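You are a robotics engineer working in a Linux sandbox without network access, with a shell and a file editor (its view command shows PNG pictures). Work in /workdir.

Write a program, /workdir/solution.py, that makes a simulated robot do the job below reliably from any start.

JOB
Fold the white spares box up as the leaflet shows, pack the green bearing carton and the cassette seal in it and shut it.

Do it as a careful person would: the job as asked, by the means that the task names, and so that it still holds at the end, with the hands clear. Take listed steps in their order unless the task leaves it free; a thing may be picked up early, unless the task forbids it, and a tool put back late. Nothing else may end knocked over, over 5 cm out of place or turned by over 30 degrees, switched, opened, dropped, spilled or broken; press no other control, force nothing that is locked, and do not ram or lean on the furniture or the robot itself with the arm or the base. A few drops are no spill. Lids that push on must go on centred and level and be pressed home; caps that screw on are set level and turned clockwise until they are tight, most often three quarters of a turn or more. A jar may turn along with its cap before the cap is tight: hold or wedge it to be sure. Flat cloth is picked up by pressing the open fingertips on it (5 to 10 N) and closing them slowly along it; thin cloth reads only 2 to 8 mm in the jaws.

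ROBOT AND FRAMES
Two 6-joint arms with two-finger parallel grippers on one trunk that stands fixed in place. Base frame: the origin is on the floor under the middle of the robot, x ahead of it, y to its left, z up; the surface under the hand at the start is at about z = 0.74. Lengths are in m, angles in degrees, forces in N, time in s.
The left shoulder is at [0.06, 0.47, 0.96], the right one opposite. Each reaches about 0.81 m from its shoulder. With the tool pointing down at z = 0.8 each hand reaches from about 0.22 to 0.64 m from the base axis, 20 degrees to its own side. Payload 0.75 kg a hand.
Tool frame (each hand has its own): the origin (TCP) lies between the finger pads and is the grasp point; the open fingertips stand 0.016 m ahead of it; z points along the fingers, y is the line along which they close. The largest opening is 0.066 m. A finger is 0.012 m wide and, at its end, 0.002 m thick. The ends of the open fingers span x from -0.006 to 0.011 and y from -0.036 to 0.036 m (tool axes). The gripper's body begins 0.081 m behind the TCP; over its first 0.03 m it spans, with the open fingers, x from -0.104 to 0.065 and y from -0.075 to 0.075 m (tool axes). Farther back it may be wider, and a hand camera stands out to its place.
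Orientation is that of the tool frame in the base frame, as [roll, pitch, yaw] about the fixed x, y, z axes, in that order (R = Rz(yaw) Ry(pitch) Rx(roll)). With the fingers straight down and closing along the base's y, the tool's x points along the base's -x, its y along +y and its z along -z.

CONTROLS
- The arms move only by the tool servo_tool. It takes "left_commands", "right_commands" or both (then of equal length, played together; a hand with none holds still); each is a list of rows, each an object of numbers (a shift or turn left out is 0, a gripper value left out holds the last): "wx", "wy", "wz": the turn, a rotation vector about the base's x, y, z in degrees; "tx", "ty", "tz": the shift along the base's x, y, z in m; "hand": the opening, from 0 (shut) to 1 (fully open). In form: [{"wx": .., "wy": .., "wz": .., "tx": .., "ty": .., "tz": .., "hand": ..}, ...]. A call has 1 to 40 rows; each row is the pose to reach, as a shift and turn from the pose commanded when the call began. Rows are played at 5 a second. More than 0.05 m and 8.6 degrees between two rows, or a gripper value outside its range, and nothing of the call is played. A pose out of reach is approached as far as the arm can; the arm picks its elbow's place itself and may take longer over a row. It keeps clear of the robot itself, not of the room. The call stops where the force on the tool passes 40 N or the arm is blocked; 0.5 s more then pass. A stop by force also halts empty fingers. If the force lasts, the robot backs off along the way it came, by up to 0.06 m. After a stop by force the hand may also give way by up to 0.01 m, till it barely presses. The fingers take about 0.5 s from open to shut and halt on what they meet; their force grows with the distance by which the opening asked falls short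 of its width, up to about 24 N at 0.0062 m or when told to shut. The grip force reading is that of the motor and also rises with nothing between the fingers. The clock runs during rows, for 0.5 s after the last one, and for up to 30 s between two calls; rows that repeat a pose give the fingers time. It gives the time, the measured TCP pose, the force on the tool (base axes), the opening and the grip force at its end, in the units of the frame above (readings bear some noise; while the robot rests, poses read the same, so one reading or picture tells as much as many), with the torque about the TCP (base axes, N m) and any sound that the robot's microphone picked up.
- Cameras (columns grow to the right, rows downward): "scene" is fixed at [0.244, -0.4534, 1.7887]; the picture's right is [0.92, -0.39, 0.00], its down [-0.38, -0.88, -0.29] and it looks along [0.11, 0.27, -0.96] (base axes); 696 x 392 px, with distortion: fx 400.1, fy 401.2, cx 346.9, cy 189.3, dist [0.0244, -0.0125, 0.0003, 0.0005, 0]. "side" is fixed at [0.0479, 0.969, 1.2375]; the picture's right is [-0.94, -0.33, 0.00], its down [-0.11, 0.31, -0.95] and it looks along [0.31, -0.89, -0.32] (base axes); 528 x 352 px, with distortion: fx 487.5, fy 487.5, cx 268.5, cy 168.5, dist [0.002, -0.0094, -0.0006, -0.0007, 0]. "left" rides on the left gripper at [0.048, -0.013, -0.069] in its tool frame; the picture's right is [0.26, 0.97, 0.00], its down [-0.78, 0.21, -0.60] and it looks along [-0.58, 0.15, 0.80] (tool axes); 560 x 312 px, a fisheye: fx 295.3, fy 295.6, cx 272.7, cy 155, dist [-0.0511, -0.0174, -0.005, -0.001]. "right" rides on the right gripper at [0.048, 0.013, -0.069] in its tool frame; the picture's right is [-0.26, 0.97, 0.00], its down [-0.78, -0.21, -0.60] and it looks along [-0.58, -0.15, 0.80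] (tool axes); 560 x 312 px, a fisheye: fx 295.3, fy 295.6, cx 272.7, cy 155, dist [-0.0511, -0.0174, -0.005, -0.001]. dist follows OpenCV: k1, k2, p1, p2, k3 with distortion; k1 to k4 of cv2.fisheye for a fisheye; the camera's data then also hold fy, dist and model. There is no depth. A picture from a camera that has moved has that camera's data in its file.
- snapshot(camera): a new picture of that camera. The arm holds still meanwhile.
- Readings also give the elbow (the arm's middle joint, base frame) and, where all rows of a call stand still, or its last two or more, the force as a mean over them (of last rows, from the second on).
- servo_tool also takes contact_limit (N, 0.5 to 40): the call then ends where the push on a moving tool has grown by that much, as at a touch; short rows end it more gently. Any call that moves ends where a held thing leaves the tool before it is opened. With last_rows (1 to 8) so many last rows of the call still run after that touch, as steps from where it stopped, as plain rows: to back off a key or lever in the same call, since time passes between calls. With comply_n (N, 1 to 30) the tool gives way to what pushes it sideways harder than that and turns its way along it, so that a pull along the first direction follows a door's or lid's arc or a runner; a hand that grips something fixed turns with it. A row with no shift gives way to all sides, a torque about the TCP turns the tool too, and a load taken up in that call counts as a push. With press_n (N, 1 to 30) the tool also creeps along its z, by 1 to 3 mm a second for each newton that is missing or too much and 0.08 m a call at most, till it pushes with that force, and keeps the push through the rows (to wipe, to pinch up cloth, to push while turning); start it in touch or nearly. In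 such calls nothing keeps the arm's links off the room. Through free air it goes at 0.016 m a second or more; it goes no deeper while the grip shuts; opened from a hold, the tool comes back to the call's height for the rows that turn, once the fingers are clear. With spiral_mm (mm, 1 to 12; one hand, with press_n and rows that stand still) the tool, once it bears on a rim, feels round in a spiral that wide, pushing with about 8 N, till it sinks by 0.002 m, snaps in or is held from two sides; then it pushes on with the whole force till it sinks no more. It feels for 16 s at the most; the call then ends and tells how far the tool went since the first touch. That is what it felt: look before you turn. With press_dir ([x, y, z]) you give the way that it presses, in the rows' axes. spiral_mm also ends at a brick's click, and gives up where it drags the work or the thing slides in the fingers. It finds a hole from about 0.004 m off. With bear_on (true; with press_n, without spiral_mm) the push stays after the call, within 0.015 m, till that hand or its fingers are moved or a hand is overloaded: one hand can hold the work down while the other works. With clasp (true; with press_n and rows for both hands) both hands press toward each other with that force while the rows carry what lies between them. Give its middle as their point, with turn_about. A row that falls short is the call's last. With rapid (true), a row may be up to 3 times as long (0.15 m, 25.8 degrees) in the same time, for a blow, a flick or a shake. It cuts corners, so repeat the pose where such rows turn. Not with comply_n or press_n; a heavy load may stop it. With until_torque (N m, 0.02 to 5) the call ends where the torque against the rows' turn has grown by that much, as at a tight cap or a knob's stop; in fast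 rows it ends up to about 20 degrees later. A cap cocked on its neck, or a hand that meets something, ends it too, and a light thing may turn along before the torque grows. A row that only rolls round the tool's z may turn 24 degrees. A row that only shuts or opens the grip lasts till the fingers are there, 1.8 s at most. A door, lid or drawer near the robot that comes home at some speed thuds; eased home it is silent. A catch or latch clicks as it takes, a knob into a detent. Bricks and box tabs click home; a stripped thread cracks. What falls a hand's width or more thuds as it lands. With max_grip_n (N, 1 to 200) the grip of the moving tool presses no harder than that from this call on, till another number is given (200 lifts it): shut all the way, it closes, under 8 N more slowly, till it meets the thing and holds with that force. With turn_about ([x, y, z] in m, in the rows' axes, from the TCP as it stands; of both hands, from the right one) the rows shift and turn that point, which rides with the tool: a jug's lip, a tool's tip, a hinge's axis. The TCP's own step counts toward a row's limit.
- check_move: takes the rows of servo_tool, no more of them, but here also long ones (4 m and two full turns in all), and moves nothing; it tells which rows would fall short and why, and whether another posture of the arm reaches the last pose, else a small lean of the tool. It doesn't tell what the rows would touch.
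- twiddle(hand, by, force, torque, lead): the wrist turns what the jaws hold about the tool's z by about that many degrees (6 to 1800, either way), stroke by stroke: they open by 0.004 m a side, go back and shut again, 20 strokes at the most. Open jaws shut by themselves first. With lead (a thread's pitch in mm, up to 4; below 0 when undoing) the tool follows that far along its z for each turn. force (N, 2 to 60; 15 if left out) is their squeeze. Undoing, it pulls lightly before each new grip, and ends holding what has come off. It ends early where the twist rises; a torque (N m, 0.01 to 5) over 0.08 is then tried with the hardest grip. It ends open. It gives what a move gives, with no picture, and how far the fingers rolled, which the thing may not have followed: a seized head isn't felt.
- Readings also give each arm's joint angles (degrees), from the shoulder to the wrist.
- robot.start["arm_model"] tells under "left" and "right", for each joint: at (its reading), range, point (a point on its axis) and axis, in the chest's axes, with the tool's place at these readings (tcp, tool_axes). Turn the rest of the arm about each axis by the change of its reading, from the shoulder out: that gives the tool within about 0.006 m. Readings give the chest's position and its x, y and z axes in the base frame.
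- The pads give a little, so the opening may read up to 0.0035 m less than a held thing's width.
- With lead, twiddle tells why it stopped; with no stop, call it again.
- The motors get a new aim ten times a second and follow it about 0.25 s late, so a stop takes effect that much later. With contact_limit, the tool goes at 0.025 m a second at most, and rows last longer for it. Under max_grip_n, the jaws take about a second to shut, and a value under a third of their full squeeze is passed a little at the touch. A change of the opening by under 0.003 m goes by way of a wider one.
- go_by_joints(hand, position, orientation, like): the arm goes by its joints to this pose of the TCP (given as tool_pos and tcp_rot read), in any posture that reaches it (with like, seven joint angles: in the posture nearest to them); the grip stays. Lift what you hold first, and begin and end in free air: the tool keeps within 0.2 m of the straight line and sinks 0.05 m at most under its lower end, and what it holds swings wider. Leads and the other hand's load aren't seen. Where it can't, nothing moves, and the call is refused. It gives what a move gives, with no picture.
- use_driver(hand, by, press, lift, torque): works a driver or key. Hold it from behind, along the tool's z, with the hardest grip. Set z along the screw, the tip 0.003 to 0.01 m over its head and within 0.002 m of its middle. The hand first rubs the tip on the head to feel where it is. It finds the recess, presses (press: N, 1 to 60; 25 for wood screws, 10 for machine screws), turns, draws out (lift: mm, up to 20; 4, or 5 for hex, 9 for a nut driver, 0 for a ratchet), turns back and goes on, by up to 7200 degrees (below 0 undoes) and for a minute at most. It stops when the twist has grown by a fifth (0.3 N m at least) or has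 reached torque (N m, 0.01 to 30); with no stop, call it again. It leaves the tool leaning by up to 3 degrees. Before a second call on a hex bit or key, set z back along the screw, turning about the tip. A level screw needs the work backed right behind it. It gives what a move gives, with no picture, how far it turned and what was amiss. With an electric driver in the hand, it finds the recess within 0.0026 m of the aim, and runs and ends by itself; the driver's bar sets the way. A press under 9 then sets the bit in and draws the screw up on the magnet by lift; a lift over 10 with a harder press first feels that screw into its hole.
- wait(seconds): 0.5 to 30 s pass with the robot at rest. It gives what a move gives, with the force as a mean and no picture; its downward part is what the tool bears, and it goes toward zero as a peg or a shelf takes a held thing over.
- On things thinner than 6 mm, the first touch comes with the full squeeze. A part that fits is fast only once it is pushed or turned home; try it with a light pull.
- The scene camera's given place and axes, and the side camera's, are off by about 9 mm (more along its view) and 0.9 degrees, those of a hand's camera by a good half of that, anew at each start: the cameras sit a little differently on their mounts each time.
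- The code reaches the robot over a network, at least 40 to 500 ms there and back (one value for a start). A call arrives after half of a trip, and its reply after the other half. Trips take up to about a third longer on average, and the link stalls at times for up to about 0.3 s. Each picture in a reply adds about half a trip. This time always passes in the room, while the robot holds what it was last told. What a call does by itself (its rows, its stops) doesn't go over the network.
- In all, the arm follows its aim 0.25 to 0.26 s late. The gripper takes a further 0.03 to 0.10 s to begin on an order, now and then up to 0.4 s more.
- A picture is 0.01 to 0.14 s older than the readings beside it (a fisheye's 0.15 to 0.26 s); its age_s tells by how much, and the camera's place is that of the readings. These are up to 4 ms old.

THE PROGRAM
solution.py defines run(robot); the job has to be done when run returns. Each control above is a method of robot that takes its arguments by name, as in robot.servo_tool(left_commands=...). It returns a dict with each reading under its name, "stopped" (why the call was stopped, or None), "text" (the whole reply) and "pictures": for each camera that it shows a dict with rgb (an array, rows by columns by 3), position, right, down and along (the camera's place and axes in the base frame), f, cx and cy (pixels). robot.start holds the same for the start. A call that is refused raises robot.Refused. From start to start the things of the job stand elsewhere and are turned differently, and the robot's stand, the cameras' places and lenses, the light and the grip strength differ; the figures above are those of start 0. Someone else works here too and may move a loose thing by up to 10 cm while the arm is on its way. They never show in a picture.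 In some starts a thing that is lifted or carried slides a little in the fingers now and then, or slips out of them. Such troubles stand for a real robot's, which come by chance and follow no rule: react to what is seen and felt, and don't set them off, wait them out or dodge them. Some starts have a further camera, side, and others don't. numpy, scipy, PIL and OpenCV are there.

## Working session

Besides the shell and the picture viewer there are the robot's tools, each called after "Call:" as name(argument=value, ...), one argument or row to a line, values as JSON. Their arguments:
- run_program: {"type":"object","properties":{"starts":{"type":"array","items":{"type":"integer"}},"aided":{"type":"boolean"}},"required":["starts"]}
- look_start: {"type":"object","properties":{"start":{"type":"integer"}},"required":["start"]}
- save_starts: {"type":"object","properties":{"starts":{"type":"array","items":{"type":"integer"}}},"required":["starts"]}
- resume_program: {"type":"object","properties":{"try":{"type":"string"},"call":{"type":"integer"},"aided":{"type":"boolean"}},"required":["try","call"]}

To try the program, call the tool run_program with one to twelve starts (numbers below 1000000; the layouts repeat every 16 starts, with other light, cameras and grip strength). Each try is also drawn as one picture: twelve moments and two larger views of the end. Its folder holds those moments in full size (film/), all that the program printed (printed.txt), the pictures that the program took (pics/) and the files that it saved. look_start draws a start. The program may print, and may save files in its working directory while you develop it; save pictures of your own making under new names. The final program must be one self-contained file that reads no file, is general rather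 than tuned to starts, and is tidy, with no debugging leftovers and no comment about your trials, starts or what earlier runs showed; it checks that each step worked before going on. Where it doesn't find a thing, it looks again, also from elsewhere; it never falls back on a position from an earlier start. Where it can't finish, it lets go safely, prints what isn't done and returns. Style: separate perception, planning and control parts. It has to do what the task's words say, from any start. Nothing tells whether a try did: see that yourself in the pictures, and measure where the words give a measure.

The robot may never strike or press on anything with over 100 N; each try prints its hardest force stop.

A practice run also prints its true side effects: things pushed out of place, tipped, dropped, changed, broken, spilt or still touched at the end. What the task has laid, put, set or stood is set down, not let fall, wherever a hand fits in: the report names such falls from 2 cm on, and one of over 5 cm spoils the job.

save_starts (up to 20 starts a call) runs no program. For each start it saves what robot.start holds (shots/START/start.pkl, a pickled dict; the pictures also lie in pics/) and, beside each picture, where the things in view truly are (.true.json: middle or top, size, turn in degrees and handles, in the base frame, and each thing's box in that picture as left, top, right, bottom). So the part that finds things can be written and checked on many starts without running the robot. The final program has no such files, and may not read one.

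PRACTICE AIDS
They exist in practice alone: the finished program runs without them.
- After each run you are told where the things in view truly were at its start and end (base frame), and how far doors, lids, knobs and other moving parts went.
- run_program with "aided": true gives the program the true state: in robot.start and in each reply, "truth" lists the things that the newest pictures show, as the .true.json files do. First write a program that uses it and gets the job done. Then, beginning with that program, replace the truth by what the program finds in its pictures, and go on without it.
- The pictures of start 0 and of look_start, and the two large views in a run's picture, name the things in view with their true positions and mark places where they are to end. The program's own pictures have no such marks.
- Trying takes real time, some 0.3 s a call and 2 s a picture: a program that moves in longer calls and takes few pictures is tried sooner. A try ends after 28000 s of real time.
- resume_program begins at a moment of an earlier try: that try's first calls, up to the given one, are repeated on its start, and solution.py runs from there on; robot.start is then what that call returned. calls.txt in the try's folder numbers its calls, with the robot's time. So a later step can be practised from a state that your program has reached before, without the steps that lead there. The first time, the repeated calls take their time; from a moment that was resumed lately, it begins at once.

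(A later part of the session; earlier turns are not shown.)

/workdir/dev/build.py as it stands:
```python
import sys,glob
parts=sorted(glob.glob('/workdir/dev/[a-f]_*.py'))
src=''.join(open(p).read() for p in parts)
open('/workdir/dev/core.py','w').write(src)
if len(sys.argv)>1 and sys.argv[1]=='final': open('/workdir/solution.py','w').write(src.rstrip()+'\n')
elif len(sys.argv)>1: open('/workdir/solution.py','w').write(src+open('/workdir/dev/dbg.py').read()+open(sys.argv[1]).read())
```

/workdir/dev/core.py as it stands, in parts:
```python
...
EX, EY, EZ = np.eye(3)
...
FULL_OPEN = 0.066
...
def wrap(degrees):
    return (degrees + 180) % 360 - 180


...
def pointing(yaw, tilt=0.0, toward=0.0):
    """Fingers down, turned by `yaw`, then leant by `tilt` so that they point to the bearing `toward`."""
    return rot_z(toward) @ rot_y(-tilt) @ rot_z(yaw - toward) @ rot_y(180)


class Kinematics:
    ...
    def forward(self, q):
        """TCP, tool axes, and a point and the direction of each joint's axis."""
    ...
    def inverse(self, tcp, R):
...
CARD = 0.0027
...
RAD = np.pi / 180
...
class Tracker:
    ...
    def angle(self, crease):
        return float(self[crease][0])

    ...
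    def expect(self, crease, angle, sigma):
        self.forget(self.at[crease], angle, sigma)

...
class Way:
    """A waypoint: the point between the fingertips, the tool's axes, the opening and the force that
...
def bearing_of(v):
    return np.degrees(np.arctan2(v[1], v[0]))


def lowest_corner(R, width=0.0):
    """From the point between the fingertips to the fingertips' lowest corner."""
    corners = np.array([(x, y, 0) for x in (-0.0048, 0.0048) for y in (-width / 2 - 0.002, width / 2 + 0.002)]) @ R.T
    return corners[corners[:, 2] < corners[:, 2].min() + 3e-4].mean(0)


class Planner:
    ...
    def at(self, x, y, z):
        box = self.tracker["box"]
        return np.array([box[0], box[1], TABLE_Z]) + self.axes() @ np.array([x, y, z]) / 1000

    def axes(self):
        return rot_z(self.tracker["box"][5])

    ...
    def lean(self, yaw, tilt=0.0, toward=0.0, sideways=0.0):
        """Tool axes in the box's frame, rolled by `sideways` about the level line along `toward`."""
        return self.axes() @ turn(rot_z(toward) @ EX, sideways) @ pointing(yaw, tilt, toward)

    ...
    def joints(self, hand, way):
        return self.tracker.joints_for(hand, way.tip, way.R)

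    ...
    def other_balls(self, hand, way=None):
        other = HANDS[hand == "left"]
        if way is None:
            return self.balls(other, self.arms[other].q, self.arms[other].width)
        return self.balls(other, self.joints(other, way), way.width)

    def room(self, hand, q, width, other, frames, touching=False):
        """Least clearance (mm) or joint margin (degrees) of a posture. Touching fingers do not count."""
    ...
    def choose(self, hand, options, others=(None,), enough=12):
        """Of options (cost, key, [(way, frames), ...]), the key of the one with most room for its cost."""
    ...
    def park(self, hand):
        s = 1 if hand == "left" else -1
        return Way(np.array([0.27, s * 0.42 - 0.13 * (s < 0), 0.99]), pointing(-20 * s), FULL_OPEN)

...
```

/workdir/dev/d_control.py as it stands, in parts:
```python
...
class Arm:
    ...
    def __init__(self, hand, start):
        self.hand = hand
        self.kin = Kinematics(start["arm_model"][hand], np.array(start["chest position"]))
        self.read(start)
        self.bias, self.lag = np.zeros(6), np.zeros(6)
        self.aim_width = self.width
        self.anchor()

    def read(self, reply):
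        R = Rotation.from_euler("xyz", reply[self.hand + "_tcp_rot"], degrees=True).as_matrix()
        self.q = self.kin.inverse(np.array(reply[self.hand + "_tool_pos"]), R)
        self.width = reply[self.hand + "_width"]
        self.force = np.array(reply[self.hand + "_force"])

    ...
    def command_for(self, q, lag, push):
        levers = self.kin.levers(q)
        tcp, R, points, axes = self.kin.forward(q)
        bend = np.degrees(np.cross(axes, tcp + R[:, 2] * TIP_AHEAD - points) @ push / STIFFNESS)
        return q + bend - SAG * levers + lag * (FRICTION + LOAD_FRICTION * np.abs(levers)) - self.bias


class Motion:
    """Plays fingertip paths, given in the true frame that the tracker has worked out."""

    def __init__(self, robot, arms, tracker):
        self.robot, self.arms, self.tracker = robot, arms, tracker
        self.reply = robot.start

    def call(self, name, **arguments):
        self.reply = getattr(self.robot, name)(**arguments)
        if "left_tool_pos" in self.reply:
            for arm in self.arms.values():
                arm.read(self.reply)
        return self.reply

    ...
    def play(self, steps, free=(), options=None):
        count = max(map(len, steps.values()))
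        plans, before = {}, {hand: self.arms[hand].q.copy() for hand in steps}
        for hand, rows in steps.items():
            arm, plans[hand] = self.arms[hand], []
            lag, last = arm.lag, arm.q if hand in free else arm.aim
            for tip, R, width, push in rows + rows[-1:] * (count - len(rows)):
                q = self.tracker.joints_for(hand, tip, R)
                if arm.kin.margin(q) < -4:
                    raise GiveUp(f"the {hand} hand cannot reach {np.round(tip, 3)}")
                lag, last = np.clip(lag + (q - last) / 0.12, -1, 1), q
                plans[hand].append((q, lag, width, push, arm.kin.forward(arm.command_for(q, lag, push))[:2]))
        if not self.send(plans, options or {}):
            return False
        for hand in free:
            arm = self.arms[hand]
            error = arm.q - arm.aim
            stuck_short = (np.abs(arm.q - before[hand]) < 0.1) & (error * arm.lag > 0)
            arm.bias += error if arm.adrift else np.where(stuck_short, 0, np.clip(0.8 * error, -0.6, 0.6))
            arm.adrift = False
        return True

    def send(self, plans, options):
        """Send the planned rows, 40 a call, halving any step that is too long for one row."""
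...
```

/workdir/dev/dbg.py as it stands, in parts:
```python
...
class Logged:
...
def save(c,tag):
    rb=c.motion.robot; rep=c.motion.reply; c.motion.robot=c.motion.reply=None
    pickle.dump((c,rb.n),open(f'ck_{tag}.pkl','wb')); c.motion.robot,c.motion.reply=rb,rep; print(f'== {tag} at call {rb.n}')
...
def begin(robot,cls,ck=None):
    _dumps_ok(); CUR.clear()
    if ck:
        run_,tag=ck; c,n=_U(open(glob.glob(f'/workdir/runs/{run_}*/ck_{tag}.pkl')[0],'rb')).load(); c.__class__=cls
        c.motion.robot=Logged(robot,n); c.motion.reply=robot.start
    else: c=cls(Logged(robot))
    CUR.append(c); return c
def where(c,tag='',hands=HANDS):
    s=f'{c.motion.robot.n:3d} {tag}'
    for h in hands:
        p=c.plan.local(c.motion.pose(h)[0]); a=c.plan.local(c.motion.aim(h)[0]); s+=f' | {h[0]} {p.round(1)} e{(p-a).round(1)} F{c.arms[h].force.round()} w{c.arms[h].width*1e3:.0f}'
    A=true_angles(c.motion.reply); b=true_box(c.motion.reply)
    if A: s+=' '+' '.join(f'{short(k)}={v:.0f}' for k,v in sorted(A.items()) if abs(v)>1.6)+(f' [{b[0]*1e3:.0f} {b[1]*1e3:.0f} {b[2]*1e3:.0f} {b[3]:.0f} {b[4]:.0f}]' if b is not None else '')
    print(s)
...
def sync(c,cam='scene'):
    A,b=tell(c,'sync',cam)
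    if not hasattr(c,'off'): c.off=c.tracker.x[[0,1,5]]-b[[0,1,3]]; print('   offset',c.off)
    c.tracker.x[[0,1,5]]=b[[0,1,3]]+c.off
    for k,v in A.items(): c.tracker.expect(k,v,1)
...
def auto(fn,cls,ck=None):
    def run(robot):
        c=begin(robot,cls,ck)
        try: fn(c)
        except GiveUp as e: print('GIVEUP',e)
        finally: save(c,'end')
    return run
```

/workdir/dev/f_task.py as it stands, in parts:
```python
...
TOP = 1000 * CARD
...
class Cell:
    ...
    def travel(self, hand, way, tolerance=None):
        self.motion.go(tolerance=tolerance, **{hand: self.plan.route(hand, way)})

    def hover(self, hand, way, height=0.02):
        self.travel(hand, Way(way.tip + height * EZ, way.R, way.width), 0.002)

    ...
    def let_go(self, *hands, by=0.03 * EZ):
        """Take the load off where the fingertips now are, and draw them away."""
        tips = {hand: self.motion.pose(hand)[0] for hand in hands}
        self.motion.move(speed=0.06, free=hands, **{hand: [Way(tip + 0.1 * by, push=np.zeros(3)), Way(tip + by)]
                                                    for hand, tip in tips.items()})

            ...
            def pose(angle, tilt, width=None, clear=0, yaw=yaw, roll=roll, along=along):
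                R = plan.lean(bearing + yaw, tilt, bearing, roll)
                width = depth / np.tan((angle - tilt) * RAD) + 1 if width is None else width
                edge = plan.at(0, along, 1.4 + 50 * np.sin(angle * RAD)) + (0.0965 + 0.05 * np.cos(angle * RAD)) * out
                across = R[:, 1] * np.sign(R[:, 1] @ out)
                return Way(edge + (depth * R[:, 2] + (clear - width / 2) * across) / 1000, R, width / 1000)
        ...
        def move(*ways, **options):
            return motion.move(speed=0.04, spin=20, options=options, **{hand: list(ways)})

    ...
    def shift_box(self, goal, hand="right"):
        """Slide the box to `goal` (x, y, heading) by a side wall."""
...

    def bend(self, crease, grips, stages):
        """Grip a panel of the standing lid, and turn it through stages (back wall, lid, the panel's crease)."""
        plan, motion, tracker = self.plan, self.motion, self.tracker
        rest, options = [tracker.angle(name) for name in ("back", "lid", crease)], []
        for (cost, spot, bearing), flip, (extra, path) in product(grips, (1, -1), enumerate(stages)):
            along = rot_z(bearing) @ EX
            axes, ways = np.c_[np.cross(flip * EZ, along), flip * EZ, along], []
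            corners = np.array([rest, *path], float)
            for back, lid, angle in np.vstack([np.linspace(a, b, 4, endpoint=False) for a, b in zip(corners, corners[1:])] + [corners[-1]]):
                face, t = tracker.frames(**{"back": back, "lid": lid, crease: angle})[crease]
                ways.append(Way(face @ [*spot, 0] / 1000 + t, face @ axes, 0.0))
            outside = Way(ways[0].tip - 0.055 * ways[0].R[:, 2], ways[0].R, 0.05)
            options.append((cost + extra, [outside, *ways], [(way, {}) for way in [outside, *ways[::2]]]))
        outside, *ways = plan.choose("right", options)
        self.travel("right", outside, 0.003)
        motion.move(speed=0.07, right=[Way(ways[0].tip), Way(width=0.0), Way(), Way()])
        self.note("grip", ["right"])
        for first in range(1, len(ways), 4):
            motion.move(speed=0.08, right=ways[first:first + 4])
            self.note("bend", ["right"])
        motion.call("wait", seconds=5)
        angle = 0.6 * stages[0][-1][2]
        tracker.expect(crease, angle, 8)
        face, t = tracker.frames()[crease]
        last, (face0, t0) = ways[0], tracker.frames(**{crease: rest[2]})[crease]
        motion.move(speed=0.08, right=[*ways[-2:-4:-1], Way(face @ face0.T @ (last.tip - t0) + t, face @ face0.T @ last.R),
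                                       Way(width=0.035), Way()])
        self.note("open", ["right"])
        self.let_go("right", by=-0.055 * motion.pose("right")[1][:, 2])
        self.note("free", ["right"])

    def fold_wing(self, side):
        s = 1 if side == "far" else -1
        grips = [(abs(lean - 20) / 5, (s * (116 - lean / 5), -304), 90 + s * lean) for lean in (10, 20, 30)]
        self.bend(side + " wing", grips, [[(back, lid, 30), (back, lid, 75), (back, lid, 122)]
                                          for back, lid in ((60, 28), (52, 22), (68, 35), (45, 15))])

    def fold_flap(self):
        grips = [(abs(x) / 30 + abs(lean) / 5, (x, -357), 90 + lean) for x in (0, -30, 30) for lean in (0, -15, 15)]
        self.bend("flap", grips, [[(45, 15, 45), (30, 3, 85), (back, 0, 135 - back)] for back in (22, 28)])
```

```bash
cd /workdir; python - <<'EOF'
s=open('dev/d_control.py').read()
s=s.replace("        self.bias, self.lag = np.zeros(6), np.zeros(6)\n","")
s=s.replace(" * np.abs(levers)) - self.bias\n",""" * np.abs(levers))

    def learn(self, before):
        \"\"\"After a move through free air, put what is left of the error down to the commanded pose.\"\"\"
        error = self.q - self.aim
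        if not self.adrift:
            stuck_short = (np.abs(self.q - before) < 0.1) & (error * self.lag > 0)
            error = np.where(stuck_short, 0, np.clip(0.8 * error, -0.6, 0.6))
        self.told, self.adrift = self.kin.forward(self.kin.inverse(*self.told) + error)[:2], False
""")
a=s.index("        for hand in free:\n            arm = self.arms[hand]\n            error"); b=s.index("        return True\n\n    def send")
s=s[:a]+"        for hand in free:\n            self.arms[hand].learn(before[hand])\n"+s[b:]
open('dev/d_control.py','w').write(s)
s=open('dev/dbg.py').read()
s=s.replace("        c.motion.robot=Logged(robot,n); c.motion.reply=robot.start\n","""        c.motion.robot=Logged(robot,n); c.motion.reply=robot.start
        for a in c.arms.values():
            if hasattr(a,'bias'): print('   old bias',a.bias.round(1)); a.told=a.kin.forward(a.kin.inverse(*a.told)+a.bias)[:2]; del a.bias
""")
open('dev/dbg.py','w').write(s)
s=open('dev/f_task.py').read()
s=s.replace("def bend(self, crease, grips, stages):","def bend(self, crease, grips, stages, hold=5):").replace("""            self.note("bend", ["right"])
        motion.call("wait", seconds=5)""","""            self.note("bend", ["right"])
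        motion.call("wait", seconds=hold)
        self.note("held", ["right"])""")
s=s.replace("def fold_wing(self, side):","def fold_wing(self, side, angle=122, hold=5):").replace("(back, lid, 122)]","(back, lid, angle)]").replace("(45, 15))])","(45, 15))], hold)")
s=s.replace("(s * (116 - lean / 5), -304)","(s * (121 - lean / 5), -306)")
open('dev/f_task.py','w').write(s)
EOF
cat > tmp/x.py <<'EOF'
def main(c):
    plan,m=c.plan,c.motion
    c.fold_wing('far',145,30); sync(c); c.fold_wing('near',145,1); sync(c)
run=auto(main,Cell,('037','back'))
EOF
python dev/build.py tmp/x.py; python dev/fake.py; python - <<'EOF'
import json
for s in range(16):
    T={}
    import glob
    for f in glob.glob(f'/workdir/shots/{s}/pics/*.true.json'):
        d=json.load(open(f)); d=d['things'] if isinstance(d,dict) else d
        for t in d: T[t['name']]=t
    t=T.get('grey laundry tote'); print(s,t and (t.get('centre'),t.get('size'),t.get('yaw')), T['blue order tray']['centre'],T['blue order tray']['yaw'])
EOF
```

```text
   old bias [-0.3  0.2  1.   0.2 -1.2  0.2]
   old bias [ 0.3 -0.5 -2.3  2.8  2.7  0.4]
    choose right room 12 tip [ 129. -223.  224.] tilt 25 to 114 bracket 5 (0.0s)
    choose right room 12 tip [-136. -222.  221.] tilt 30 to 47 bracket -9 (0.0s)
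0 None [0.392, 0.135, 0.746] -152.0
1 None [0.415, 0.232, 0.746] -140.0
2 ([0.53, 0.54, 0.782], [0.49, 0.31, 0.085], -180.0) [0.547, 0.255, 0.746] 65.0
3 None [0.439, 0.111, 0.746] -106.0Traceback (most recent call last):
  File "<stdin>", line 8, in <module>
KeyError: 'blue order tray'
```

Call:
resume_program(
  try="037_start11",
  call=289,
  aided=true,
)

```text
start 11: the program ran to its end; ended at 779 s after 25 calls; force stops 0; side effects: spares box is still touched; picture: runs/039_start11/film.png
truly, at the start (base frame, m): white spares box middle [0.476, -0.253, 0.741], turned 171.0 degrees; green bearing carton middle [0.411, 0.088, 0.754], turned -12.0 degrees; white spares box inside top [0.475, -0.254, 0.743], turned 171.0 degrees; cassette seal middle [0.436, 0.18, 0.752], turned 165.0 degrees; white spares box back wall middle [0.455, -0.378, 0.741], turned to -0.0 degrees (shut 90.0, open 0.0); white spares box right side middle [0.356, -0.233, 0.741], turned to 0.0 degrees (shut 90.0, open 0.0); white spares box right back ear middle [0.335, -0.357, 0.741], turned to 0.0 degrees (shut 90.0, open 0.0); white spares box left side middle [0.596, -0.273, 0.741], turned to 0.0 degrees (shut 90.0, open 0.0); white spares box left back ear middle [0.575, -0.397, 0.741], turned to 0.0 degrees (shut 90.0, open 0.0); white spares box lid middle [0.435, -0.498, 0.741], turned to 0.0 degrees (shut 90.0, open 0.0); white spares box front wall middle [0.496, -0.128, 0.741], turned to -0.0 degrees (shut 90.0, open 0.0); blue order tray middle [0.423, 0.134, 0.746], turned -15.0 degrees; white spares box right lid wing middle [0.324, -0.483, 0.741], turned to 0.0 degrees (shut 90.0, open 0.0); white spares box right front ear middle [0.377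, -0.107, 0.741], turned to -0.0 degrees (shut 90.0, open 0.0); white spares box wall top middle [0.501, -0.1, 0.741], turned to -0.0 degrees (shut 90.0, open 0.0); white spares box left lid wing middle [0.545, -0.519, 0.741], turned to 0.0 degrees (shut 90.0, open 0.0)
truly, at the end (base frame, m): white spares box middle [0.383, -0.134, 0.741], turned -168.0 degrees; green bearing carton middle [0.411, 0.088, 0.754], turned -12.0 degrees; white spares box inside top [0.384, -0.135, 0.743], turned -168.0 degrees; cassette seal middle [0.436, 0.18, 0.752], turned 165.0 degrees; white spares box inner wall middle [0.364, -0.041, 0.769], turned to 103.0 degrees (shut 90.0, open 0.0); white spares box front wall middle [0.363, -0.034, 0.767], turned to 89.6 degrees (shut 90.0, open 0.0); white spares box wall top middle [0.364, -0.037, 0.792], turned to 75.9 degrees (shut 90.0, open 0.0); white spares box right side middle [0.288, -0.153, 0.767], turned to 88.6 degrees (shut 90.0, open 0.0); white spares box lid flap middle [0.427, -0.348, 0.97], turned to -5.4 degrees (shut 90.0, open 0.0); white spares box left side middle [0.479, -0.114, 0.767], turned to 88.5 degrees (shut 90.0, open 0.0); white spares box right lid wing middle [0.32, -0.309, 0.87], turned to 75.4 degrees (shut 90.0, open 0.0); white spares box right back ear middle [0.336, -0.246, 0.767], turned to 84.6 degrees (shut 90.0, open 0.0); white spares box back wall middle [0.408, -0.253, 0.756], turned to 34.8 degrees (shut 90.0, open 0.0); white spares box left back ear middle [0.472, -0.219, 0.767], turned to 83.5 degrees (shut 90.0, open 0.0); white spares box lid middle [0.419, -0.306, 0.861], turned to 34.9 degrees (shut 90.0, open 0.0); white spares box left lid wing middle [0.512, -0.27, 0.87],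 turned to 71.3 degrees (shut 90.0, open 0.0)
truly, parts that move: white spares box back wall turns from 90 (shut) to 0 (open) degrees: -0 at the start, -0 to 83.5 on the way, 34.8 at the end; white spares box right side turns from 90 (shut) to 0 (open) degrees: 0 at the start, 0 to 88.9 on the way, 88.6 at the end; white spares box right back ear turns from 90 (shut) to 0 (open) degrees: 0 at the start, 0 to 89.1 on the way, 84.6 at the end; white spares box left side turns from 90 (shut) to 0 (open) degrees: 0 at the start, 0 to 88.9 on the way, 88.5 at the end; white spares box left back ear turns from 90 (shut) to 0 (open) degrees: 0 at the start, 0 to 89 on the way, 83.5 at the end; white spares box lid turns from 90 (shut) to 0 (open) degrees: 0 at the start, 0 to 83.7 on the way, 34.9 at the end; white spares box front wall turns from 90 (shut) to 0 (open) degrees: -0 at the start, -0 to 89.6 on the way, 89.6 at the end; white spares box right lid wing turns from 90 (shut) to 0 (open) degrees: 0 at the start, 0 to 138.2 on the way, 75.4 at the end
0 rim=76 [384 -134 741 11 0]
298 bend | r [  75.8 -113.7  209.1] e[5.9 2.9 9.6] F[ 8.  7. -1.] w6 back=52 far=88 fbe=86 fw=118 front=90 inner=103 lid=35 near=89 nbe=86 nfe=90 rim=76 [384 -134 741 11 0]
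299 held | r [  75.4 -115.1  211.4] e[ 5.5  1.5 11.8] F[-2.  0. -5.] w6 back=55 far=88 fbe=86 fw=120 front=90 inner=103 lid=29 near=89 nbe=87 nfe=90 rim=76 [384 -134 741 12 0]
300 open | r [ 104.6 -179.1  198.3] e[11.1 -1.8 14. ] F[9. 2. 2.] w35 back=34 far=88 fbe=83 fw=71 front=90 inner=103 lid=35 near=89 nbe=85 nfe=90 rim=76 [384 -134 741 12 0]
301 free | r [ 115.6 -194.7  269.2] e[11.3  0.  18.2] F[-3. -1. -4.] w35 back=34 far=88 fbe=83 fw=71 front=90 inner=103 lid=35 near=89 nbe=85 nfe=90 rim=76 [384 -134 741 12 0]
302 sync TRUE {'back': 34.0, 'far': 88.5, 'fbe': 83.3, 'fw': 71.3, 'front': 89.6, 'inner': 103.0, 'lid': 34.9, 'near': 88.7, 'nbe': 84.6, 'nfe': 89.6, 'rim': 75.9} [ 0.384 -0.134  0.741 12.     0.   ]
    choose right room 12 tip [-136. -217.  222.] tilt 29 to 44 bracket -8 (0.0s)
307 grip | r [-115.4 -199.3  173.6] e[ 1.6 -0.9  0.1] F[-1. -1.  2.] w2 back=33 far=88 fbe=83 front=90 inner=103 lid=36 near=89 nbe=85 nfe=90 rim=76 [384 -134 741 12 0]
308 bend | r [-112.4 -163.2  193.7] e[ 1.2 -0.2  1. ] F[-3. -3. -5.] w2 back=50 far=88 fbe=86 front=90 inner=103 lid=25 near=89 nbe=86 nfe=90 nw=26 rim=76 [384 -134 741 12 0]
309 bend | r [ -97.2 -152.8  197. ] e[ 1.3 -1.   1.1] F[-4. -4. -5.] w2 back=50 far=88 fbe=86 front=90 inner=103 lid=25 near=89 nbe=86 nfe=90 nw=72 rim=76 [384 -134 741 12 0]
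310 bend | r [ -71.3 -163.9  193.9] e[ 0.2 -2.6  0.7] F[-8. -5. -1.] w2 back=48 far=88 fbe=86 flap=-17 front=90 inner=103 lid=25 near=89 nbe=86 nfe=90 nw=138 rim=76 [384 -134 741 12 0]
311 held | r [ -71.3 -164.4  193.8] e[ 0.2 -3.1  0.6] F[-9. -6. -1.] w3 back=48 far=88 fbe=86 flap=-18 front=90 inner=103 lid=25 near=89 nbe=86 nfe=90 nw=138 rim=76 [384 -134 741 12 0]
312 open | r [ -92.9 -175.9  183.1] e[ 0.3 -0.4  0.8] F[ 6.  4. -1.] w35 back=35 far=88 fbe=84 flap=-5 front=90 inner=103 lid=35 near=89 nbe=85 nfe=90 nw=75 rim=76 [383 -134 741 12 0]
313 free | r [ -92.4 -177.5  240. ] e[ 1.4 -0.6  2. ] F[ 0.  1. -5.] w35 back=35 far=88 fbe=84 flap=-5 front=90 inner=103 lid=35 near=89 nbe=85 nfe=90 nw=75 rim=76 [383 -134 741 12 0]
314 sync TRUE {'back': 34.8, 'far': 88.5, 'fbe': 83.5, 'flap': -5.4, 'front': 89.6, 'inner': 103.0, 'lid': 34.9, 'near': 88.7, 'nbe': 84.6, 'nfe': 89.6, 'nw': 75.4, 'rim': 75.9} [ 0.383 -0.134  0.741 12.     0.   ]
== end at call 314
```

```bash
cd /workdir; python - <<'EOF'
s=open('dev/f_task.py').read()
s=s.replace("grips = [(abs(lean - 20) / 5, (s * (121 - lean / 5), -306), 90 + s * lean) for lean in (10, 20, 30)]","grips = [(abs(lean - 28) / 2, (s * (122 - lean / 5), -307), 90 + s * lean) for lean in (20, 28)]")
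s=s.replace("[[(back, lid, 30), (back, lid, 75), (back, lid, angle)]","[[(back, lid, max(rest, 30)), (back, lid, 95), (back, lid, angle)]")
s=s.replace("""hold=5):
        s = 1 if side == "far" else -1
""","""hold=5):
        s, rest = 1 if side == "far" else -1, self.tracker.angle(side + " wing")
""")
s=s.replace("ways[0].R[:, 2], ways[0].R, 0.05)\n            options.append((cost + extra","ways[0].R[:, 2], ways[0].R, 0.036)\n            options.append((cost + extra")
s=s.replace("((60, 28), (52, 22), (68, 35), (45, 15))","((50, 25), (60, 28), (68, 35), (42, 18))")
open('dev/f_task.py','w').write(s)
EOF
cat > tmp/x.py <<'EOF'
def main(c):
    plan,m=c.plan,c.motion
    c.tracker.expect('far wing',71.3,1)
    c.fold_wing('far',158,10); sync(c); c.fold_wing('near',158,10); sync(c)
run=auto(main,Cell,('039','end'))
EOF
python dev/build.py tmp/x.py; python dev/fake.py
```

```text
    choose right room 12 tip [ 108. -169.  238.] tilt 11 to -144 bracket 73 (0.0s)
    choose right room 12 tip [-105. -168.  238.] tilt 10 to -45 bracket 103 (0.0s)
```

Call:
resume_program(
  try="039_start11",
  call=314,
  aided=true,
)

```text
start 11: the program ran to its end; ended at 841 s after 18 calls; force stops 0; side effects: spares box is still touched; picture: runs/040_start11/film.png
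truly, at the start (base frame, m): white spares box middle [0.476, -0.253, 0.741], turned 171.0 degrees; green bearing carton middle [0.411, 0.088, 0.754], turned -12.0 degrees; white spares box inside top [0.475, -0.254, 0.743], turned 171.0 degrees; cassette seal middle [0.436, 0.18, 0.752], turned 165.0 degrees; white spares box back wall middle [0.455, -0.378, 0.741], turned to -0.0 degrees (shut 90.0, open 0.0); white spares box right side middle [0.356, -0.233, 0.741], turned to 0.0 degrees (shut 90.0, open 0.0); white spares box right back ear middle [0.335, -0.357, 0.741], turned to 0.0 degrees (shut 90.0, open 0.0); white spares box left side middle [0.596, -0.273, 0.741], turned to 0.0 degrees (shut 90.0, open 0.0); white spares box left back ear middle [0.575, -0.397, 0.741], turned to 0.0 degrees (shut 90.0, open 0.0); white spares box lid middle [0.435, -0.498, 0.741], turned to 0.0 degrees (shut 90.0, open 0.0); white spares box front wall middle [0.496, -0.128, 0.741], turned to -0.0 degrees (shut 90.0, open 0.0); blue order tray middle [0.423, 0.134, 0.746], turned -15.0 degrees; white spares box right lid wing middle [0.324, -0.483, 0.741], turned to 0.0 degrees (shut 90.0, open 0.0); white spares box right front ear middle [0.377, -0.107, 0.741], turned to -0.0 degrees (shut 90.0, open 0.0); white spares box wall top middle [0.501, -0.1, 0.741], turned to -0.0 degrees (shut 90.0, open 0.0); white spares box left lid wing middle [0.545, -0.519, 0.741], turned to 0.0 degrees (shut 90.0, open 0.0)
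truly, at the end (base frame, m): white spares box middle [0.382, -0.134, 0.741], turned -169.0 degrees; green bearing carton middle [0.411, 0.088, 0.754], turned -12.0 degrees; white spares box inside top [0.383, -0.135, 0.743], turned -169.0 degrees; cassette seal middle [0.436, 0.18, 0.752], turned 165.0 degrees; white spares box inner wall middle [0.364, -0.041, 0.769], turned to 103.1 degrees (shut 90.0, open 0.0); white spares box front wall middle [0.362, -0.034, 0.767], turned to 89.6 degrees (shut 90.0, open 0.0); white spares box wall top middle [0.363, -0.037, 0.792], turned to 75.8 degrees (shut 90.0, open 0.0); white spares box right front ear middle [0.296, -0.05, 0.767], turned to 89.6 degrees (shut 90.0, open 0.0); white spares box right side middle [0.287, -0.153, 0.767], turned to 88.6 degrees (shut 90.0, open 0.0); white spares box lid flap middle [0.431, -0.377, 0.951], turned to -21.1 degrees (shut 90.0, open 0.0); white spares box left side middle [0.477, -0.114, 0.767], turned to 88.4 degrees (shut 90.0, open 0.0); white spares box right lid wing middle [0.325, -0.322, 0.864], turned to 88.3 degrees (shut 90.0, open 0.0); white spares box right back ear middle [0.334, -0.246, 0.767], turned to 84.6 degrees (shut 90.0, open 0.0); white spares box back wall middle [0.406, -0.255, 0.754], turned to 28.9 degrees (shut 90.0, open 0.0); white spares box left back ear middle [0.47, -0.22, 0.767], turned to 82.0 degrees (shut 90.0, open 0.0); white spares box lid middle [0.419, -0.319, 0.852], turned to 34.1 degrees (shut 90.0, open 0.0)
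truly, parts that move: white spares box back wall turns from 90 (shut) to 0 (open) degrees: -0 at the start, -0 to 55.4 on the way, 28.9 at the end; white spares box right side turns from 90 (shut) to 0 (open) degrees: 0 at the start, 0 to 88.8 on the way, 88.6 at the end; white spares box right back ear turns from 90 (shut) to 0 (open) degrees: 0 at the start, 0 to 86.6 on the way, 84.6 at the end; white spares box left side turns from 90 (shut) to 0 (open) degrees: 0 at the start, 0 to 88.5 on the way, 88.4 at the end; white spares box left back ear turns from 90 (shut) to 0 (open) degrees: 0 at the start, 0 to 86.4 on the way, 82 at the end; white spares box lid turns from 90 (shut) to 0 (open) degrees: 0 at the start, 0 to 40.3 on the way, 34.1 at the end; white spares box front wall turns from 90 (shut) to 0 (open) degrees: -0 at the start, -0 to 89.6 on the way, 89.6 at the end; white spares box right lid wing turns from 90 (shut) to 0 (open) degrees: 0 at the start, 0 to 147.8 on the way, 88.3 at the end
.5] F[9. 3. 1.] w3 back=41 far=88 ffe=90 fw=150 flap=-35 front=90 inner=103 lid=32 near=89 nbe=85 nfe=90 rim=76 [383 -134 741 12 0]
320 held | r [  69.2 -174.7  191.4] e[-0.2 -9.5 -0.7] F[ 8.  0. -1.] w3 back=43 far=88 ffe=90 fw=151 flap=-34 front=90 inner=103 lid=29 near=89 nbe=85 nfe=90 rim=76 [383 -133 741 12 0]
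321 open | r [  90.2 -174.8  184.9] e[ 0.3 -0.8  0.9] F[-9. -4. -2.] w35 far=88 fbe=82 ffe=90 fw=90 flap=-5 front=90 inner=103 lid=34 near=89 nbe=85 nfe=90 rim=76 [383 -134 741 12 0]
322 free | r [  88.5 -167.8  239.9] e[ 0.5 -0.3  0.6] F[ 1.  0. -5.] w35 back=28 far=88 fbe=82 ffe=90 fw=90 flap=-5 front=90 inner=103 near=89 nbe=85 nfe=90 rim=76 [383 -134 741 12 0]
323 sync TRUE {'back': 28.0, 'far': 88.5, 'fbe': 81.8, 'ffe': 89.8, 'fw': 89.9, 'flap': -4.8, 'front': 89.6, 'inner': 103.1, 'near': 88.6, 'nbe': 84.6, 'nfe': 89.6, 'rim': 75.9} [ 0.383 -0.134  0.741 12.     0.   ]
    choose right room 12 tip [-105. -196.  228.] tilt 7 to -1 bracket 103 (0.0s)
325 grip | r [ -99.  -195.5  173.6] e[-0.9  0.1 -0.3] F[-1.  1.  3.] w2 far=88 fbe=82 ffe=90 flap=-5 front=90 inner=103 lid=34 near=89 nbe=85 nfe=90 nw=75 rim=76 [382 -134 741 12 0]
326 bend | r [ -98.2 -152.4  196. ] e[-0.  -1.2  0. ] F[-5. -5. -4.] w2 back=50 far=88 ffe=90 flap=-5 front=90 inner=103 lid=25 near=89 nbe=86 nfe=90 nw=75 rim=76 [382 -134 741 12 0]
327 bend | r [ -89.9 -151.4  196. ] e[-0.1 -0.8 -0.1] F[-6. -6. -2.] w2 back=49 far=88 ffe=90 flap=-5 front=90 inner=103 lid=26 near=89 nbe=86 nfe=90 nw=94 rim=76 [382 -134 741 12 0]
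328 bend | r [ -69.5 -168.4  191.5] e[-0.2 -3.2 -0.6] F[-8. -6.  0.] w3 back=48 far=88 ffe=90 flap=-40 front=90 inner=103 lid=24 near=89 nbe=86 nfe=90 nw=148 rim=76 [382 -134 741 11 0]
329 held | r [ -69.6 -168.   192.1] e[-0.3 -2.7 -0.1] F[-6. -5.  0.] w3 back=49 far=88 ffe=90 flap=-40 front=90 inner=103 lid=23 near=89 nbe=86 nfe=90 nw=148 rim=76 [382 -134 741 11 0]
330 open | r [ -90.6 -195.3  173.6] e[-0.7 -0.3 -0.5] F[7. 4. 0.] w35 back=29 far=88 ffe=90 flap=-21 front=90 inner=103 lid=34 near=89 nbe=85 nfe=90 nw=88 rim=76 [382 -134 741 11 0]
331 free | r [ -87.9 -194.9  229. ] e[ 0.4 -0.4  0.4] F[-0.  0. -5.] w35 back=29 far=88 fbe=82 ffe=90 flap=-21 front=90 inner=103 near=89 nbe=85 nfe=90 nw=88 rim=76 [382 -134 741 11 0]
332 sync TRUE {'back': 28.9, 'far': 88.4, 'fbe': 82.0, 'ffe': 89.9, 'flap': -21.1, 'front': 89.6, 'inner': 103.1, 'near': 88.6, 'nbe': 84.6, 'nfe': 89.6, 'nw': 88.3, 'rim': 75.8} [ 0.382 -0.134  0.741 11.     0.   ]
== end at call 332
```

```bash
cd /workdir; python - <<'EOF'
s=open('dev/f_task.py').read()
a=s.index("    def fold_flap(self):")
s=s[:a]+'''    def fold_flap(self):
        grips = [(abs(x) / 30 + abs(lean) / 5, (x, -359), 90 + lean) for x in (0, -30, 30) for lean in (0, -15, 15)]
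        self.bend("flap", grips, [[(45, 25, 30), (33, 15, 70), (back, 10, 98)] for back in (28, 22)])

    def plan_pack(self, item, spots):
        """Postures that take an item from above, and that set it down level on one of the spots."""
        plan, frames, shoulder = self.plan, self.tracker.frames(), self.arms["left"].kin.shoulder
        away, options = bearing_of(item.centre - shoulder), []
        bearings = [away + wrap(item.yaw + k - away) for k in (0, 90, 180, 270)] if item.square else away + np.arange(-45, 46, 15)
        for tilt, bearing, (number, spot), swerve in product((8, 16, 23, 29, 35, 40), bearings, enumerate(spots), (0, 15, 30)):
            ways = []
            for point, toward in ((item.centre * [1, 1, 0] + item.foot * EZ, bearing),
                                  (plan.at(*spot, TOP), self.tracker["box"][5] - 90 + swerve)):
                R = pointing(toward, tilt, toward)
                ways.append(Way(point + 0.003 * (EZ + R[:, 2] * [1, 1, 0]) - lowest_corner(R), R, FULL_OPEN))
            cost = tilt / 10 + abs(bearing - away) / 40 + number / 2 + swerve / 15
            options.append((cost, ways, [(ways[1], frames), (ways[0], frames)]))
        return plan.choose("left", options)

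    def pack(self, item, spots):
        motion = self.motion
        take, put = self.plan_pack(item, spots)
        self.hover("left", take, 0.04)
        motion.move(speed=0.06, left=[take, Way(width=0.0), Way(), Way()])
        self.note("grip", ["left"])
        motion.move(speed=0.06, left=[Way(take.tip + 0.09 * EZ)])
        self.hover("left", Way(put.tip, put.R, 0.0), 0.075)
        self.note("over", ["left"])
        motion.move(speed=0.05, left=[Way(put.tip), Way(push=-3 * EZ)])
        self.note("down", ["left"])
        motion.move(left=[Way(width=FULL_OPEN), Way(), Way()])
        self.let_go("left", by=0.07 * EZ)

    def straddle(self, first, second, yaw, roll=0.0):
        """The waypoint that puts the fingertips on two points of a plane across the box's creases."""
        _, y, z = (second - first) @ self.plan.axes() * np.sign((second - first) @ self.plan.axes() @ EY)
        return Way((first + second) / 2, self.plan.lean(yaw, np.arctan2(z, y) / RAD, 90, roll), np.linalg.norm(second - first))

    def on_panel(self, name, x, y, **angles):
        """A point of a panel's outer face, given by its place on the blank."""
        face, t = self.tracker.frames(**angles)[name]
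        return face @ [x / 1000, y / 1000, -CARD / 2] + t

    def lower_lid(self):
        """The left hand stops the box from sliding; the right swings the lid over and ends behind the back wall."""
        plan, motion, tracker = self.plan, self.motion, self.tracker
        back, lid, options = tracker.angle("back"), tracker.angle("lid"), []
        stages = [(back - 8, lid - 4), *[(b, lid) for b in np.linspace(back, 91, 6)], (91, 45), (91, 55), (90, 64)]
        for x, yaw, roll in product((0, -25, 25), (0, 180), (0, -10, 10)):
            ways = []
            for b, l in stages:
                tip = self.on_panel("lid", x, -207, back=b, lid=l) + 0.002 * plan.axes() @ [0, -1, 1] * (l < 60)
                slope = np.interp(l, (50, 64), (45, 33)) * RAD
                ways.append(self.straddle(tip - 0.0615 * plan.axes() @ [0, np.cos(slope), np.sin(slope)], tip, yaw, roll))
            options.append((abs(x) / 15 + abs(roll) / 4, ways, [(way, {}) for way in ways[::3]]))
        ways = plan.choose("right", options, [plan.park("left")])
        options, frames = [], tracker.frames(back=91, lid=55)
        for x, yaw, tilt, roll in product((0, -25, -50), (0, 180), (44, 38), (0, 12, 24)):
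            way = Way(plan.at(x, 105, 32), plan.lean(yaw, tilt, -90, roll), 0.0)
            options.append((abs(x) / 15 + roll / 6, way, [(way, frames)]))
        stop = plan.choose("left", options, ways[-3:])
        self.hover("left", Way(stop.tip + plan.axes() @ [0, 0.012, 0], stop.R, 0.0))
        motion.move(speed=0.04, left=[stop])
        self.travel("right", Way(ways[0].tip - plan.axes() @ [0, 0.02, 0], ways[0].R, ways[0].width), 0.002)
        for part in (ways[:3], ways[3:5], ways[5:7], ways[7:8], ways[8:9]):
            motion.move(speed=0.05, right=part)
            self.note("swing")
        self.let_go("left", by=plan.axes() @ [0, 0.05, 0.01])
        motion.move(speed=0.04, right=ways[9:])
        self.note("cup")
        tracker.expect("back", 90, 2)
        tracker.expect("lid", 64, 4)

    def tuck_flap(self):
        """One left finger brings the lid down while the other bends the flap in behind the front wall."""
        plan, motion, rest, options = self.plan, self.motion, self.tracker.angle("flap"), []
        stages = [(55, rest - 12), (64, rest - 12), (71, rest - 8), (71, rest + 10), (71, 85), (72, 103), (77, 102), (80, 98)]
        for x, yaw, roll in product((0, -20, -40), (0, 180), (0, 10, 20)):
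            ways = [self.straddle(self.on_panel("lid", x, -308, back=90, lid=lid),
                                  self.on_panel("flap", x, -373, back=90, lid=lid, flap=flap), yaw, roll) for lid, flap in stages]
            options.append((abs(x) / 15 + roll / 4, ways, [(way, {}) for way in ways[::-3] + ways[:1]]))
        ways = plan.choose("left", options)
        for way, (_, flap) in zip(ways, stages):
            way.width, way.push = min(way.width, FULL_OPEN), plan.axes() @ [0, -np.clip((flap - rest) / 7, 0, 6), -1]
        self.travel("left", Way(ways[0].tip, ways[0].R, FULL_OPEN), 0.002)
        for k in range(1, len(ways)):
            motion.move(speed=0.04, left=[ways[k]], right=[Way(push=-ways[k].push * [1, 1, 0])])
            self.note("tuck")
        R = plan.lean(0 if ways[0].R[:, 0] @ plan.axes() @ EX < 0 else 180, 22, -90)
        self.ways = ways
'''
open('dev/f_task.py','w').write(s)
EOF
cat > tmp/x.py <<'EOF'
class Item:
    def __init__(s,c,yaw,square): s.centre,s.yaw,s.square,s.foot=np.array(c),yaw,square,.744
def main(c):
    plan,m=c.plan,c.motion
    c.tracker.expect('far wing',90,1)
    c.fold_flap(); c.tracker.expect('back',25,2); sync(c); save(c,'flap')
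    c.let_go('left',by=.08*EZ); c.travel('right',plan.park('right'))
    off=np.r_[c.off[:2],0]
    c.pack(Item([.411,.088,.754]+off,-12+c.off[2],True),[(36,20),(36,5),(30,35)])
    c.pack(Item([.436,.18,.752]+off,0,False),[(-38,25),(-38,10),(-38,35)])
    c.travel('left',plan.park('left')); sync(c); save(c,'packed')
    c.lower_lid(); save(c,'cup'); c.tuck_flap()
run=auto(main,Cell,('040','end'))
EOF
python dev/build.py tmp/x.py; python dev/fake.py
```

```text
    choose right room 12 tip [   0. -282.  246.] tilt 47 to 90 bracket -0 (0.0s)
    choose left room 1 tip [ 75. 211.   9.] tilt 23 to -23 bracket -23 (0.1s)
    choose left failed -8.629980357227229
      option 132 [-9. 19.] worst q [-63.  71.  42.  -9.  44.  17.] tip [-38.  29.   8.]
      option 141 [-9. 11.] worst q [-63.  71.  42.  -9.  44.  17.] tip [-38.  29.   8.]
      option 150 [-9.  4.] worst q [-63.  71.  42.  -9.  44.  17.] tip [-38.  29.   8.]
GIVEUP the left hand finds no posture with enough room
```

```bash
cd /workdir; cp tmp/x.py tmp/x_pack.py; cat > tmp/x.py <<'EOF'
def main(c):
    plan,m=c.plan,c.motion
    c.tracker.expect('far wing',90,1); c.tracker.expect('flap',58,1); c.tracker.expect('back',25,1)
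    c.let_go('left',by=.08*EZ); c.travel('right',plan.park('right'))
    fr=c.tracker.frames(); oth=plan.other_balls('left')
    for place in ([.382,-.134,11],[.375,-.13,0],[.36,-.11,0],[.36,-.11,20],[.35,-.08,20]):
      c.tracker.x[[0,1,5]]=place; fr=c.tracker.frames(); print(place)
      for y in (55,40,25,10,-5,-20,-35):
        s=''
        for x in (-50,-35,-20,0,20,35,50):
            best=(-99,)
            for tilt,sw in product((0,8,16,23,29,35,40,45),(-15,0,15,30,45)):
                to=place[2]-90+sw; R=pointing(to,tilt,to)
                w=Way(plan.at(x,y,TOP)+0.003*(EZ+R[:,2]*[1,1,0])-lowest_corner(R),R,.064)
                best=max(best,(min(8,round(plan.room('left',plan.joints('left',w),w.width,oth,fr,True))),-tilt,sw))
            s+=f' {best[0]:3d}/{-best[1] if len(best)>1 else 0:2d}/{best[2] if len(best)>1 else 0:3d}'
        print(f'  y{y:4d}',s)
run=auto(main,Cell,('040','end'))
EOF
python dev/build.py tmp/x.py; python dev/fake.py
```

```text
[0.382, -0.134, 11]
  y  55  -14/29/-15  -1/16/-15   4/16/  0   2/16/  0   2/23/  0  -4/23/  0 -13/29/ 15
  y  40  -12/16/ 45   0/23/-15   6/23/  0   5/23/ 15   5/29/  0   0/23/ 15  -5/29/ 30
  y  25  -12/40/-15   0/23/-15   2/23/ 30   1/23/ 15   1/40/  0  -4/29/  0  -6/35/ 45
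  y  10  -11/45/-15  -8/29/ 30   2/29/ 30   2/35/ 45   0/35/ 45  -1/40/ 45  -1/40/ 45
  y  -5  -13/35/-15  -8/29/ 15   0/35/ 30   4/40/ 30   2/40/ 30   2/45/ 30   0/45/ 30
  y -20  -11/45/-15  -5/40/  0   1/40/  0   3/45/ 15   1/45/ 15   0/45/ 15 -51/45/ 15
  y -35  -19/45/ 30  -7/45/  0  -4/45/ 15 -51/45/ 15 -53/45/ 15 -54/45/ 15 -56/45/ 15
[0.375, -0.13, 0]
  y  55  -14/ 8/ 45  -1/16/-15   5/16/  0   2/16/  0   2/23/  0  -4/23/  0 -13/29/ 15
  y  40  -12/16/ 45   0/23/-15   6/23/  0   5/23/ 15   4/29/  0  -1/23/ 30  -5/29/ 30
  y  25  -12/16/ 45   0/23/-15   4/23/ 45   3/23/ 30   1/40/  0  -1/29/ 45  -6/35/ 45
  y  10  -11/45/-15  -1/23/ 45   2/29/ 30   4/35/ 45   4/35/ 45   2/35/ 45  -1/40/ 45
  y  -5  -13/35/-15  -4/29/ 45   2/29/ 30   6/40/ 30   4/40/ 30   2/40/ 30   1/45/ 45
  y -20  -11/45/-15  -5/35/  0   2/35/ 15   4/45/ 15   3/45/ 30   1/45/ 30 -51/45/ 30
  y -35  -19/45/ 30  -7/45/  0   0/40/ 15   2/45/ 30 -51/45/ 30 -53/45/ 30 -55/45/ 30
[0.36, -0.11, 0]
  y  55  -13/ 0/ 45  -1/16/-15   8/16/  0   8/16/  0   6/16/  0  -1/16/ 15 -11/16/ 30
  y  40   -8/ 8/ 45   1/ 8/ 45   8/16/ 15   8/23/  0   7/23/  0   2/16/ 30  -5/29/ 30
  y  25   -8/ 8/ 45   3/16/ 45   6/16/ 30   5/23/ 45   5/23/ 45   4/23/ 45   2/23/ 45
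  y  10  -11/45/-15   3/16/ 45   8/23/ 30   8/29/ 45   7/29/ 45   5/29/ 45   4/35/ 45
  y  -5  -12/16/ 45   0/23/-15   5/23/ 30   8/35/ 30   8/35/ 30   7/40/ 45   5/40/ 45
  y -20  -11/45/-15   2/35/-15   5/29/ 30   8/40/ 15   7/40/ 30   5/40/ 30   4/45/ 45
  y -35  -11/45/-15   2/45/-15   5/45/  0   6/40/ 30   4/40/ 30   3/45/ 15   0/45/ 45
[0.36, -0.11, 20]
  y  55  -14/ 8/ 45  -1/16/-15   8/16/  0   8/16/  0   8/16/  0  -1/16/ 15 -11/16/ 30
  y  40  -12/16/ 45   1/ 8/ 30   8/16/ 15   8/16/ 15   8/16/ 15   4/16/ 30  -4/16/ 45
  y  25  -12/16/ 45   1/16/ 45   5/16/ 15   5/23/ 45   5/23/ 45   5/23/ 45   3/23/ 45
  y  10  -11/45/-15   0/23/-15   5/23/ 30   4/23/ 30   4/23/ 30   4/29/ 45   4/35/ 45
  y  -5  -13/35/-15   0/23/-15   5/29/ 15   7/35/ 30   7/35/ 30   6/35/ 30   4/40/ 45
  y -20  -11/45/-15   2/35/-15   5/35/  0   7/40/ 15   7/40/ 15   6/45/ 30   1/45/ 45
  y -35  -11/45/-15   4/45/-15   5/40/  0   5/40/ 15   4/40/ 15   3/40/ 15   0/45/ 30
[0.35, -0.08, 20]
  y  55  -13/ 0/ 45  -1/16/-15   8/ 0/  0   8/ 8/  0   8/ 8/  0  -1/16/ 15 -11/16/ 30
  y  40   -7/ 0/ 45   2/ 0/ 45   8/ 8/ 30   8/ 8/ 30   8/ 8/ 30   4/16/ 30  -4/16/ 45
  y  25   -8/ 8/ 45   5/ 8/ 45   8/16/ 45   8/16/ 45   8/16/ 45   8/16/ 45   3/23/ 45
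  y  10  -11/45/-15   3/16/ 45   8/16/ 30   8/16/ 30   8/16/ 15   8/23/ 45   6/29/ 45
  y  -5  -12/16/ 45   2/16/ 45   8/23/ 30   8/23/ 30   8/23/ 30   8/23/ 30   8/35/ 45
  y -20  -11/45/-15   2/35/-15   8/29/  0   8/29/ 30   8/29/ 30   8/29/ 30   7/40/ 45
  y -35  -11/45/-15   4/45/-15   8/35/  0   8/35/ 15   8/35/ 15   8/40/ 30   5/45/ 45
```

```bash
cd /workdir; cp tmp/x_pack.py tmp/x.py; python - <<'EOF'
s=open('tmp/x.py').read()
a=s.index("    c.pack(Item([.411"); b=s.index("    c.travel('left',plan.park('left'))")
s=s[:a]+"""    c.pack(Item([.436,.18,.752]+off,0,False),[(15,-15),(20,-8),(25,0)])
    c.pack(Item([.411,.088,.754]+off,-12+c.off[2],True),[(-18,48)])
"""+s[b:]
open('tmp/x.py','w').write(s)
s=open('dev/f_task.py').read()
s=s.replace("enumerate(spots), (0, 15, 30)):","enumerate(spots), (0,) if item.square else (0, 15, 30, 45)):")
open('dev/f_task.py','w').write(s)
EOF
python dev/build.py tmp/x.py; python dev/fake.py
```

```text
    choose right room 12 tip [   0. -282.  246.] tilt 47 to 90 bracket -0 (0.0s)
    choose left room 1 tip [114. 294.  10.] tilt 40 to -64 bracket -64 (0.1s)
    choose left room 7 tip [ 75. 211.   9.] tilt 23 to -23 bracket -23 (0.0s)
    choose right room 12 tip [   0. -211.   36.] tilt 45 to 90 bracket -0 (0.0s)
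    choose left room 6 tip [  0. 105.  32.] tilt 38 to -90 bracket 0 (0.0s)
    choose left failed -68.143253266028
      option 0 [ 19.  17. -68. -68.] worst q [-61.  80.  -0.   2. 104. -76.] tip [  0.  68. 124.]
      option 1 [ 20.  13. -68. -68.] worst q [-58.  80.  -0.  -7. 107. -74.] tip [  0.  68. 124.]
      option 2 [ 16.   7. -68. -68.] worst q [-55.  81.  -0. -16. 110. -74.] tip [  0.  68. 124.]
GIVEUP the left hand finds no posture with enough room
```

```bash
cd /workdir; python - <<'EOF'
s=open('tmp/x.py').read()
s=s.replace("c.let_go('left',by=.08*EZ); c.travel('right',plan.park('right'))","c.let_go('left',by=.08*EZ); c.travel('left',plan.park('left')); c.shift_box(np.array([.35,-.125,20])); c.travel('right',plan.park('right')); sync(c)")
open('tmp/x.py','w').write(s)
s=open('dev/f_task.py').read()
s=s.replace("stages = [(55, rest - 12), (64, rest - 12), (71, rest - 8), (71, rest + 10), (71, 85), (72, 103), (77, 102), (80, 98)]","stages = [(71, rest - 10), (71, rest + 10), (71, 85), (72, 103), (77, 102), (80, 98)]")
s=s.replace("""        self.travel("left", Way(ways[0].tip, ways[0].R, FULL_OPEN), 0.002)
        for k in range(1, len(ways)):""","""        self.hover("left", Way(ways[0].tip + plan.axes() @ [0, -0.01, 0], ways[0].R, FULL_OPEN), 0.05)
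        for k in range(len(ways)):""")
s=s.replace('self.on_panel("lid", x, -308, back=90','self.on_panel("lid", x, -313, back=90')
s=s.replace("""        R = plan.lean(0 if ways[0].R[:, 0] @ plan.axes() @ EX < 0 else 180, 22, -90)
""","")
open('dev/f_task.py','w').write(s)
EOF
python dev/build.py tmp/x.py; python dev/fake.py
```

```text
    choose right room 12 tip [   0. -282.  246.] tilt 47 to 90 bracket -0 (0.0s)
    choose right room 7 tip [ 97. -20.  19.] tilt 4 to -180 bracket -90 (0.0s)
    choose left room 5 tip [182. 251.  10.] tilt 35 to -88 bracket -88 (0.2s)
    choose left room 9 tip [132. 176.   8.] tilt 16 to -32 bracket -32 (0.0s)
    choose right room 12 tip [   0. -211.   36.] tilt 45 to 90 bracket -0 (0.0s)
    choose left room -1 tip [ -0. 105.  32.] tilt 49 to -67 bracket 0 (0.0s)
    choose left room 9 tip [  0.  78. 103.] tilt 11 to -155 bracket -0 (0.0s)
GIVEUP the left hand cannot reach [ 0.327 -0.061  0.895]
```

```bash
cd /workdir; python - <<'EOF'
s=open('dev/f_task.py').read()
s=s.replace("""self.hover("left", Way(ways[0].tip + plan.axes() @ [0, -0.01, 0], ways[0].R, FULL_OPEN), 0.05)
""","""self.hover("left", Way(ways[0].tip + plan.axes() @ [0, 0.012, 0], ways[0].R, FULL_OPEN), 0.04)
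""")
s=s.replace("(0, 180), (44, 38), (0, 12, 24)):\n            way = Way(plan.at(x, 105","(0, 180), (44, 38, 32), (0, 12, 24)):\n            way = Way(plan.at(x, 105")
s=s.replace("for x, yaw, roll in product((0, -20, -40), (0, 180), (0, 10, 20)):\n            ways = [self.straddle","for x, yaw, roll in product((0, -20, -40), (0, 180), (0, 10, -10, 20, -20)):\n            ways = [self.straddle")
open('dev/f_task.py','w').write(s)
EOF
python dev/build.py tmp/x.py; python dev/fake.py
```

```text
    choose right room 12 tip [   0. -282.  246.] tilt 47 to 90 bracket -0 (0.0s)
    choose right room 7 tip [ 97. -20.  19.] tilt 4 to -180 bracket -90 (0.0s)
    choose left room 5 tip [182. 251.  10.] tilt 35 to -88 bracket -88 (0.2s)
    choose left room 9 tip [132. 176.   8.] tilt 16 to -32 bracket -32 (0.0s)
    choose right room 12 tip [   0. -211.   36.] tilt 45 to 90 bracket -0 (0.0s)
    choose left room 1 tip [ -0. 105.  32.] tilt 32 to -90 bracket 0 (0.0s)
    choose left room 6 tip [-20.  78. 103.] tilt 20 to -13 bracket 0 (0.0s)
```

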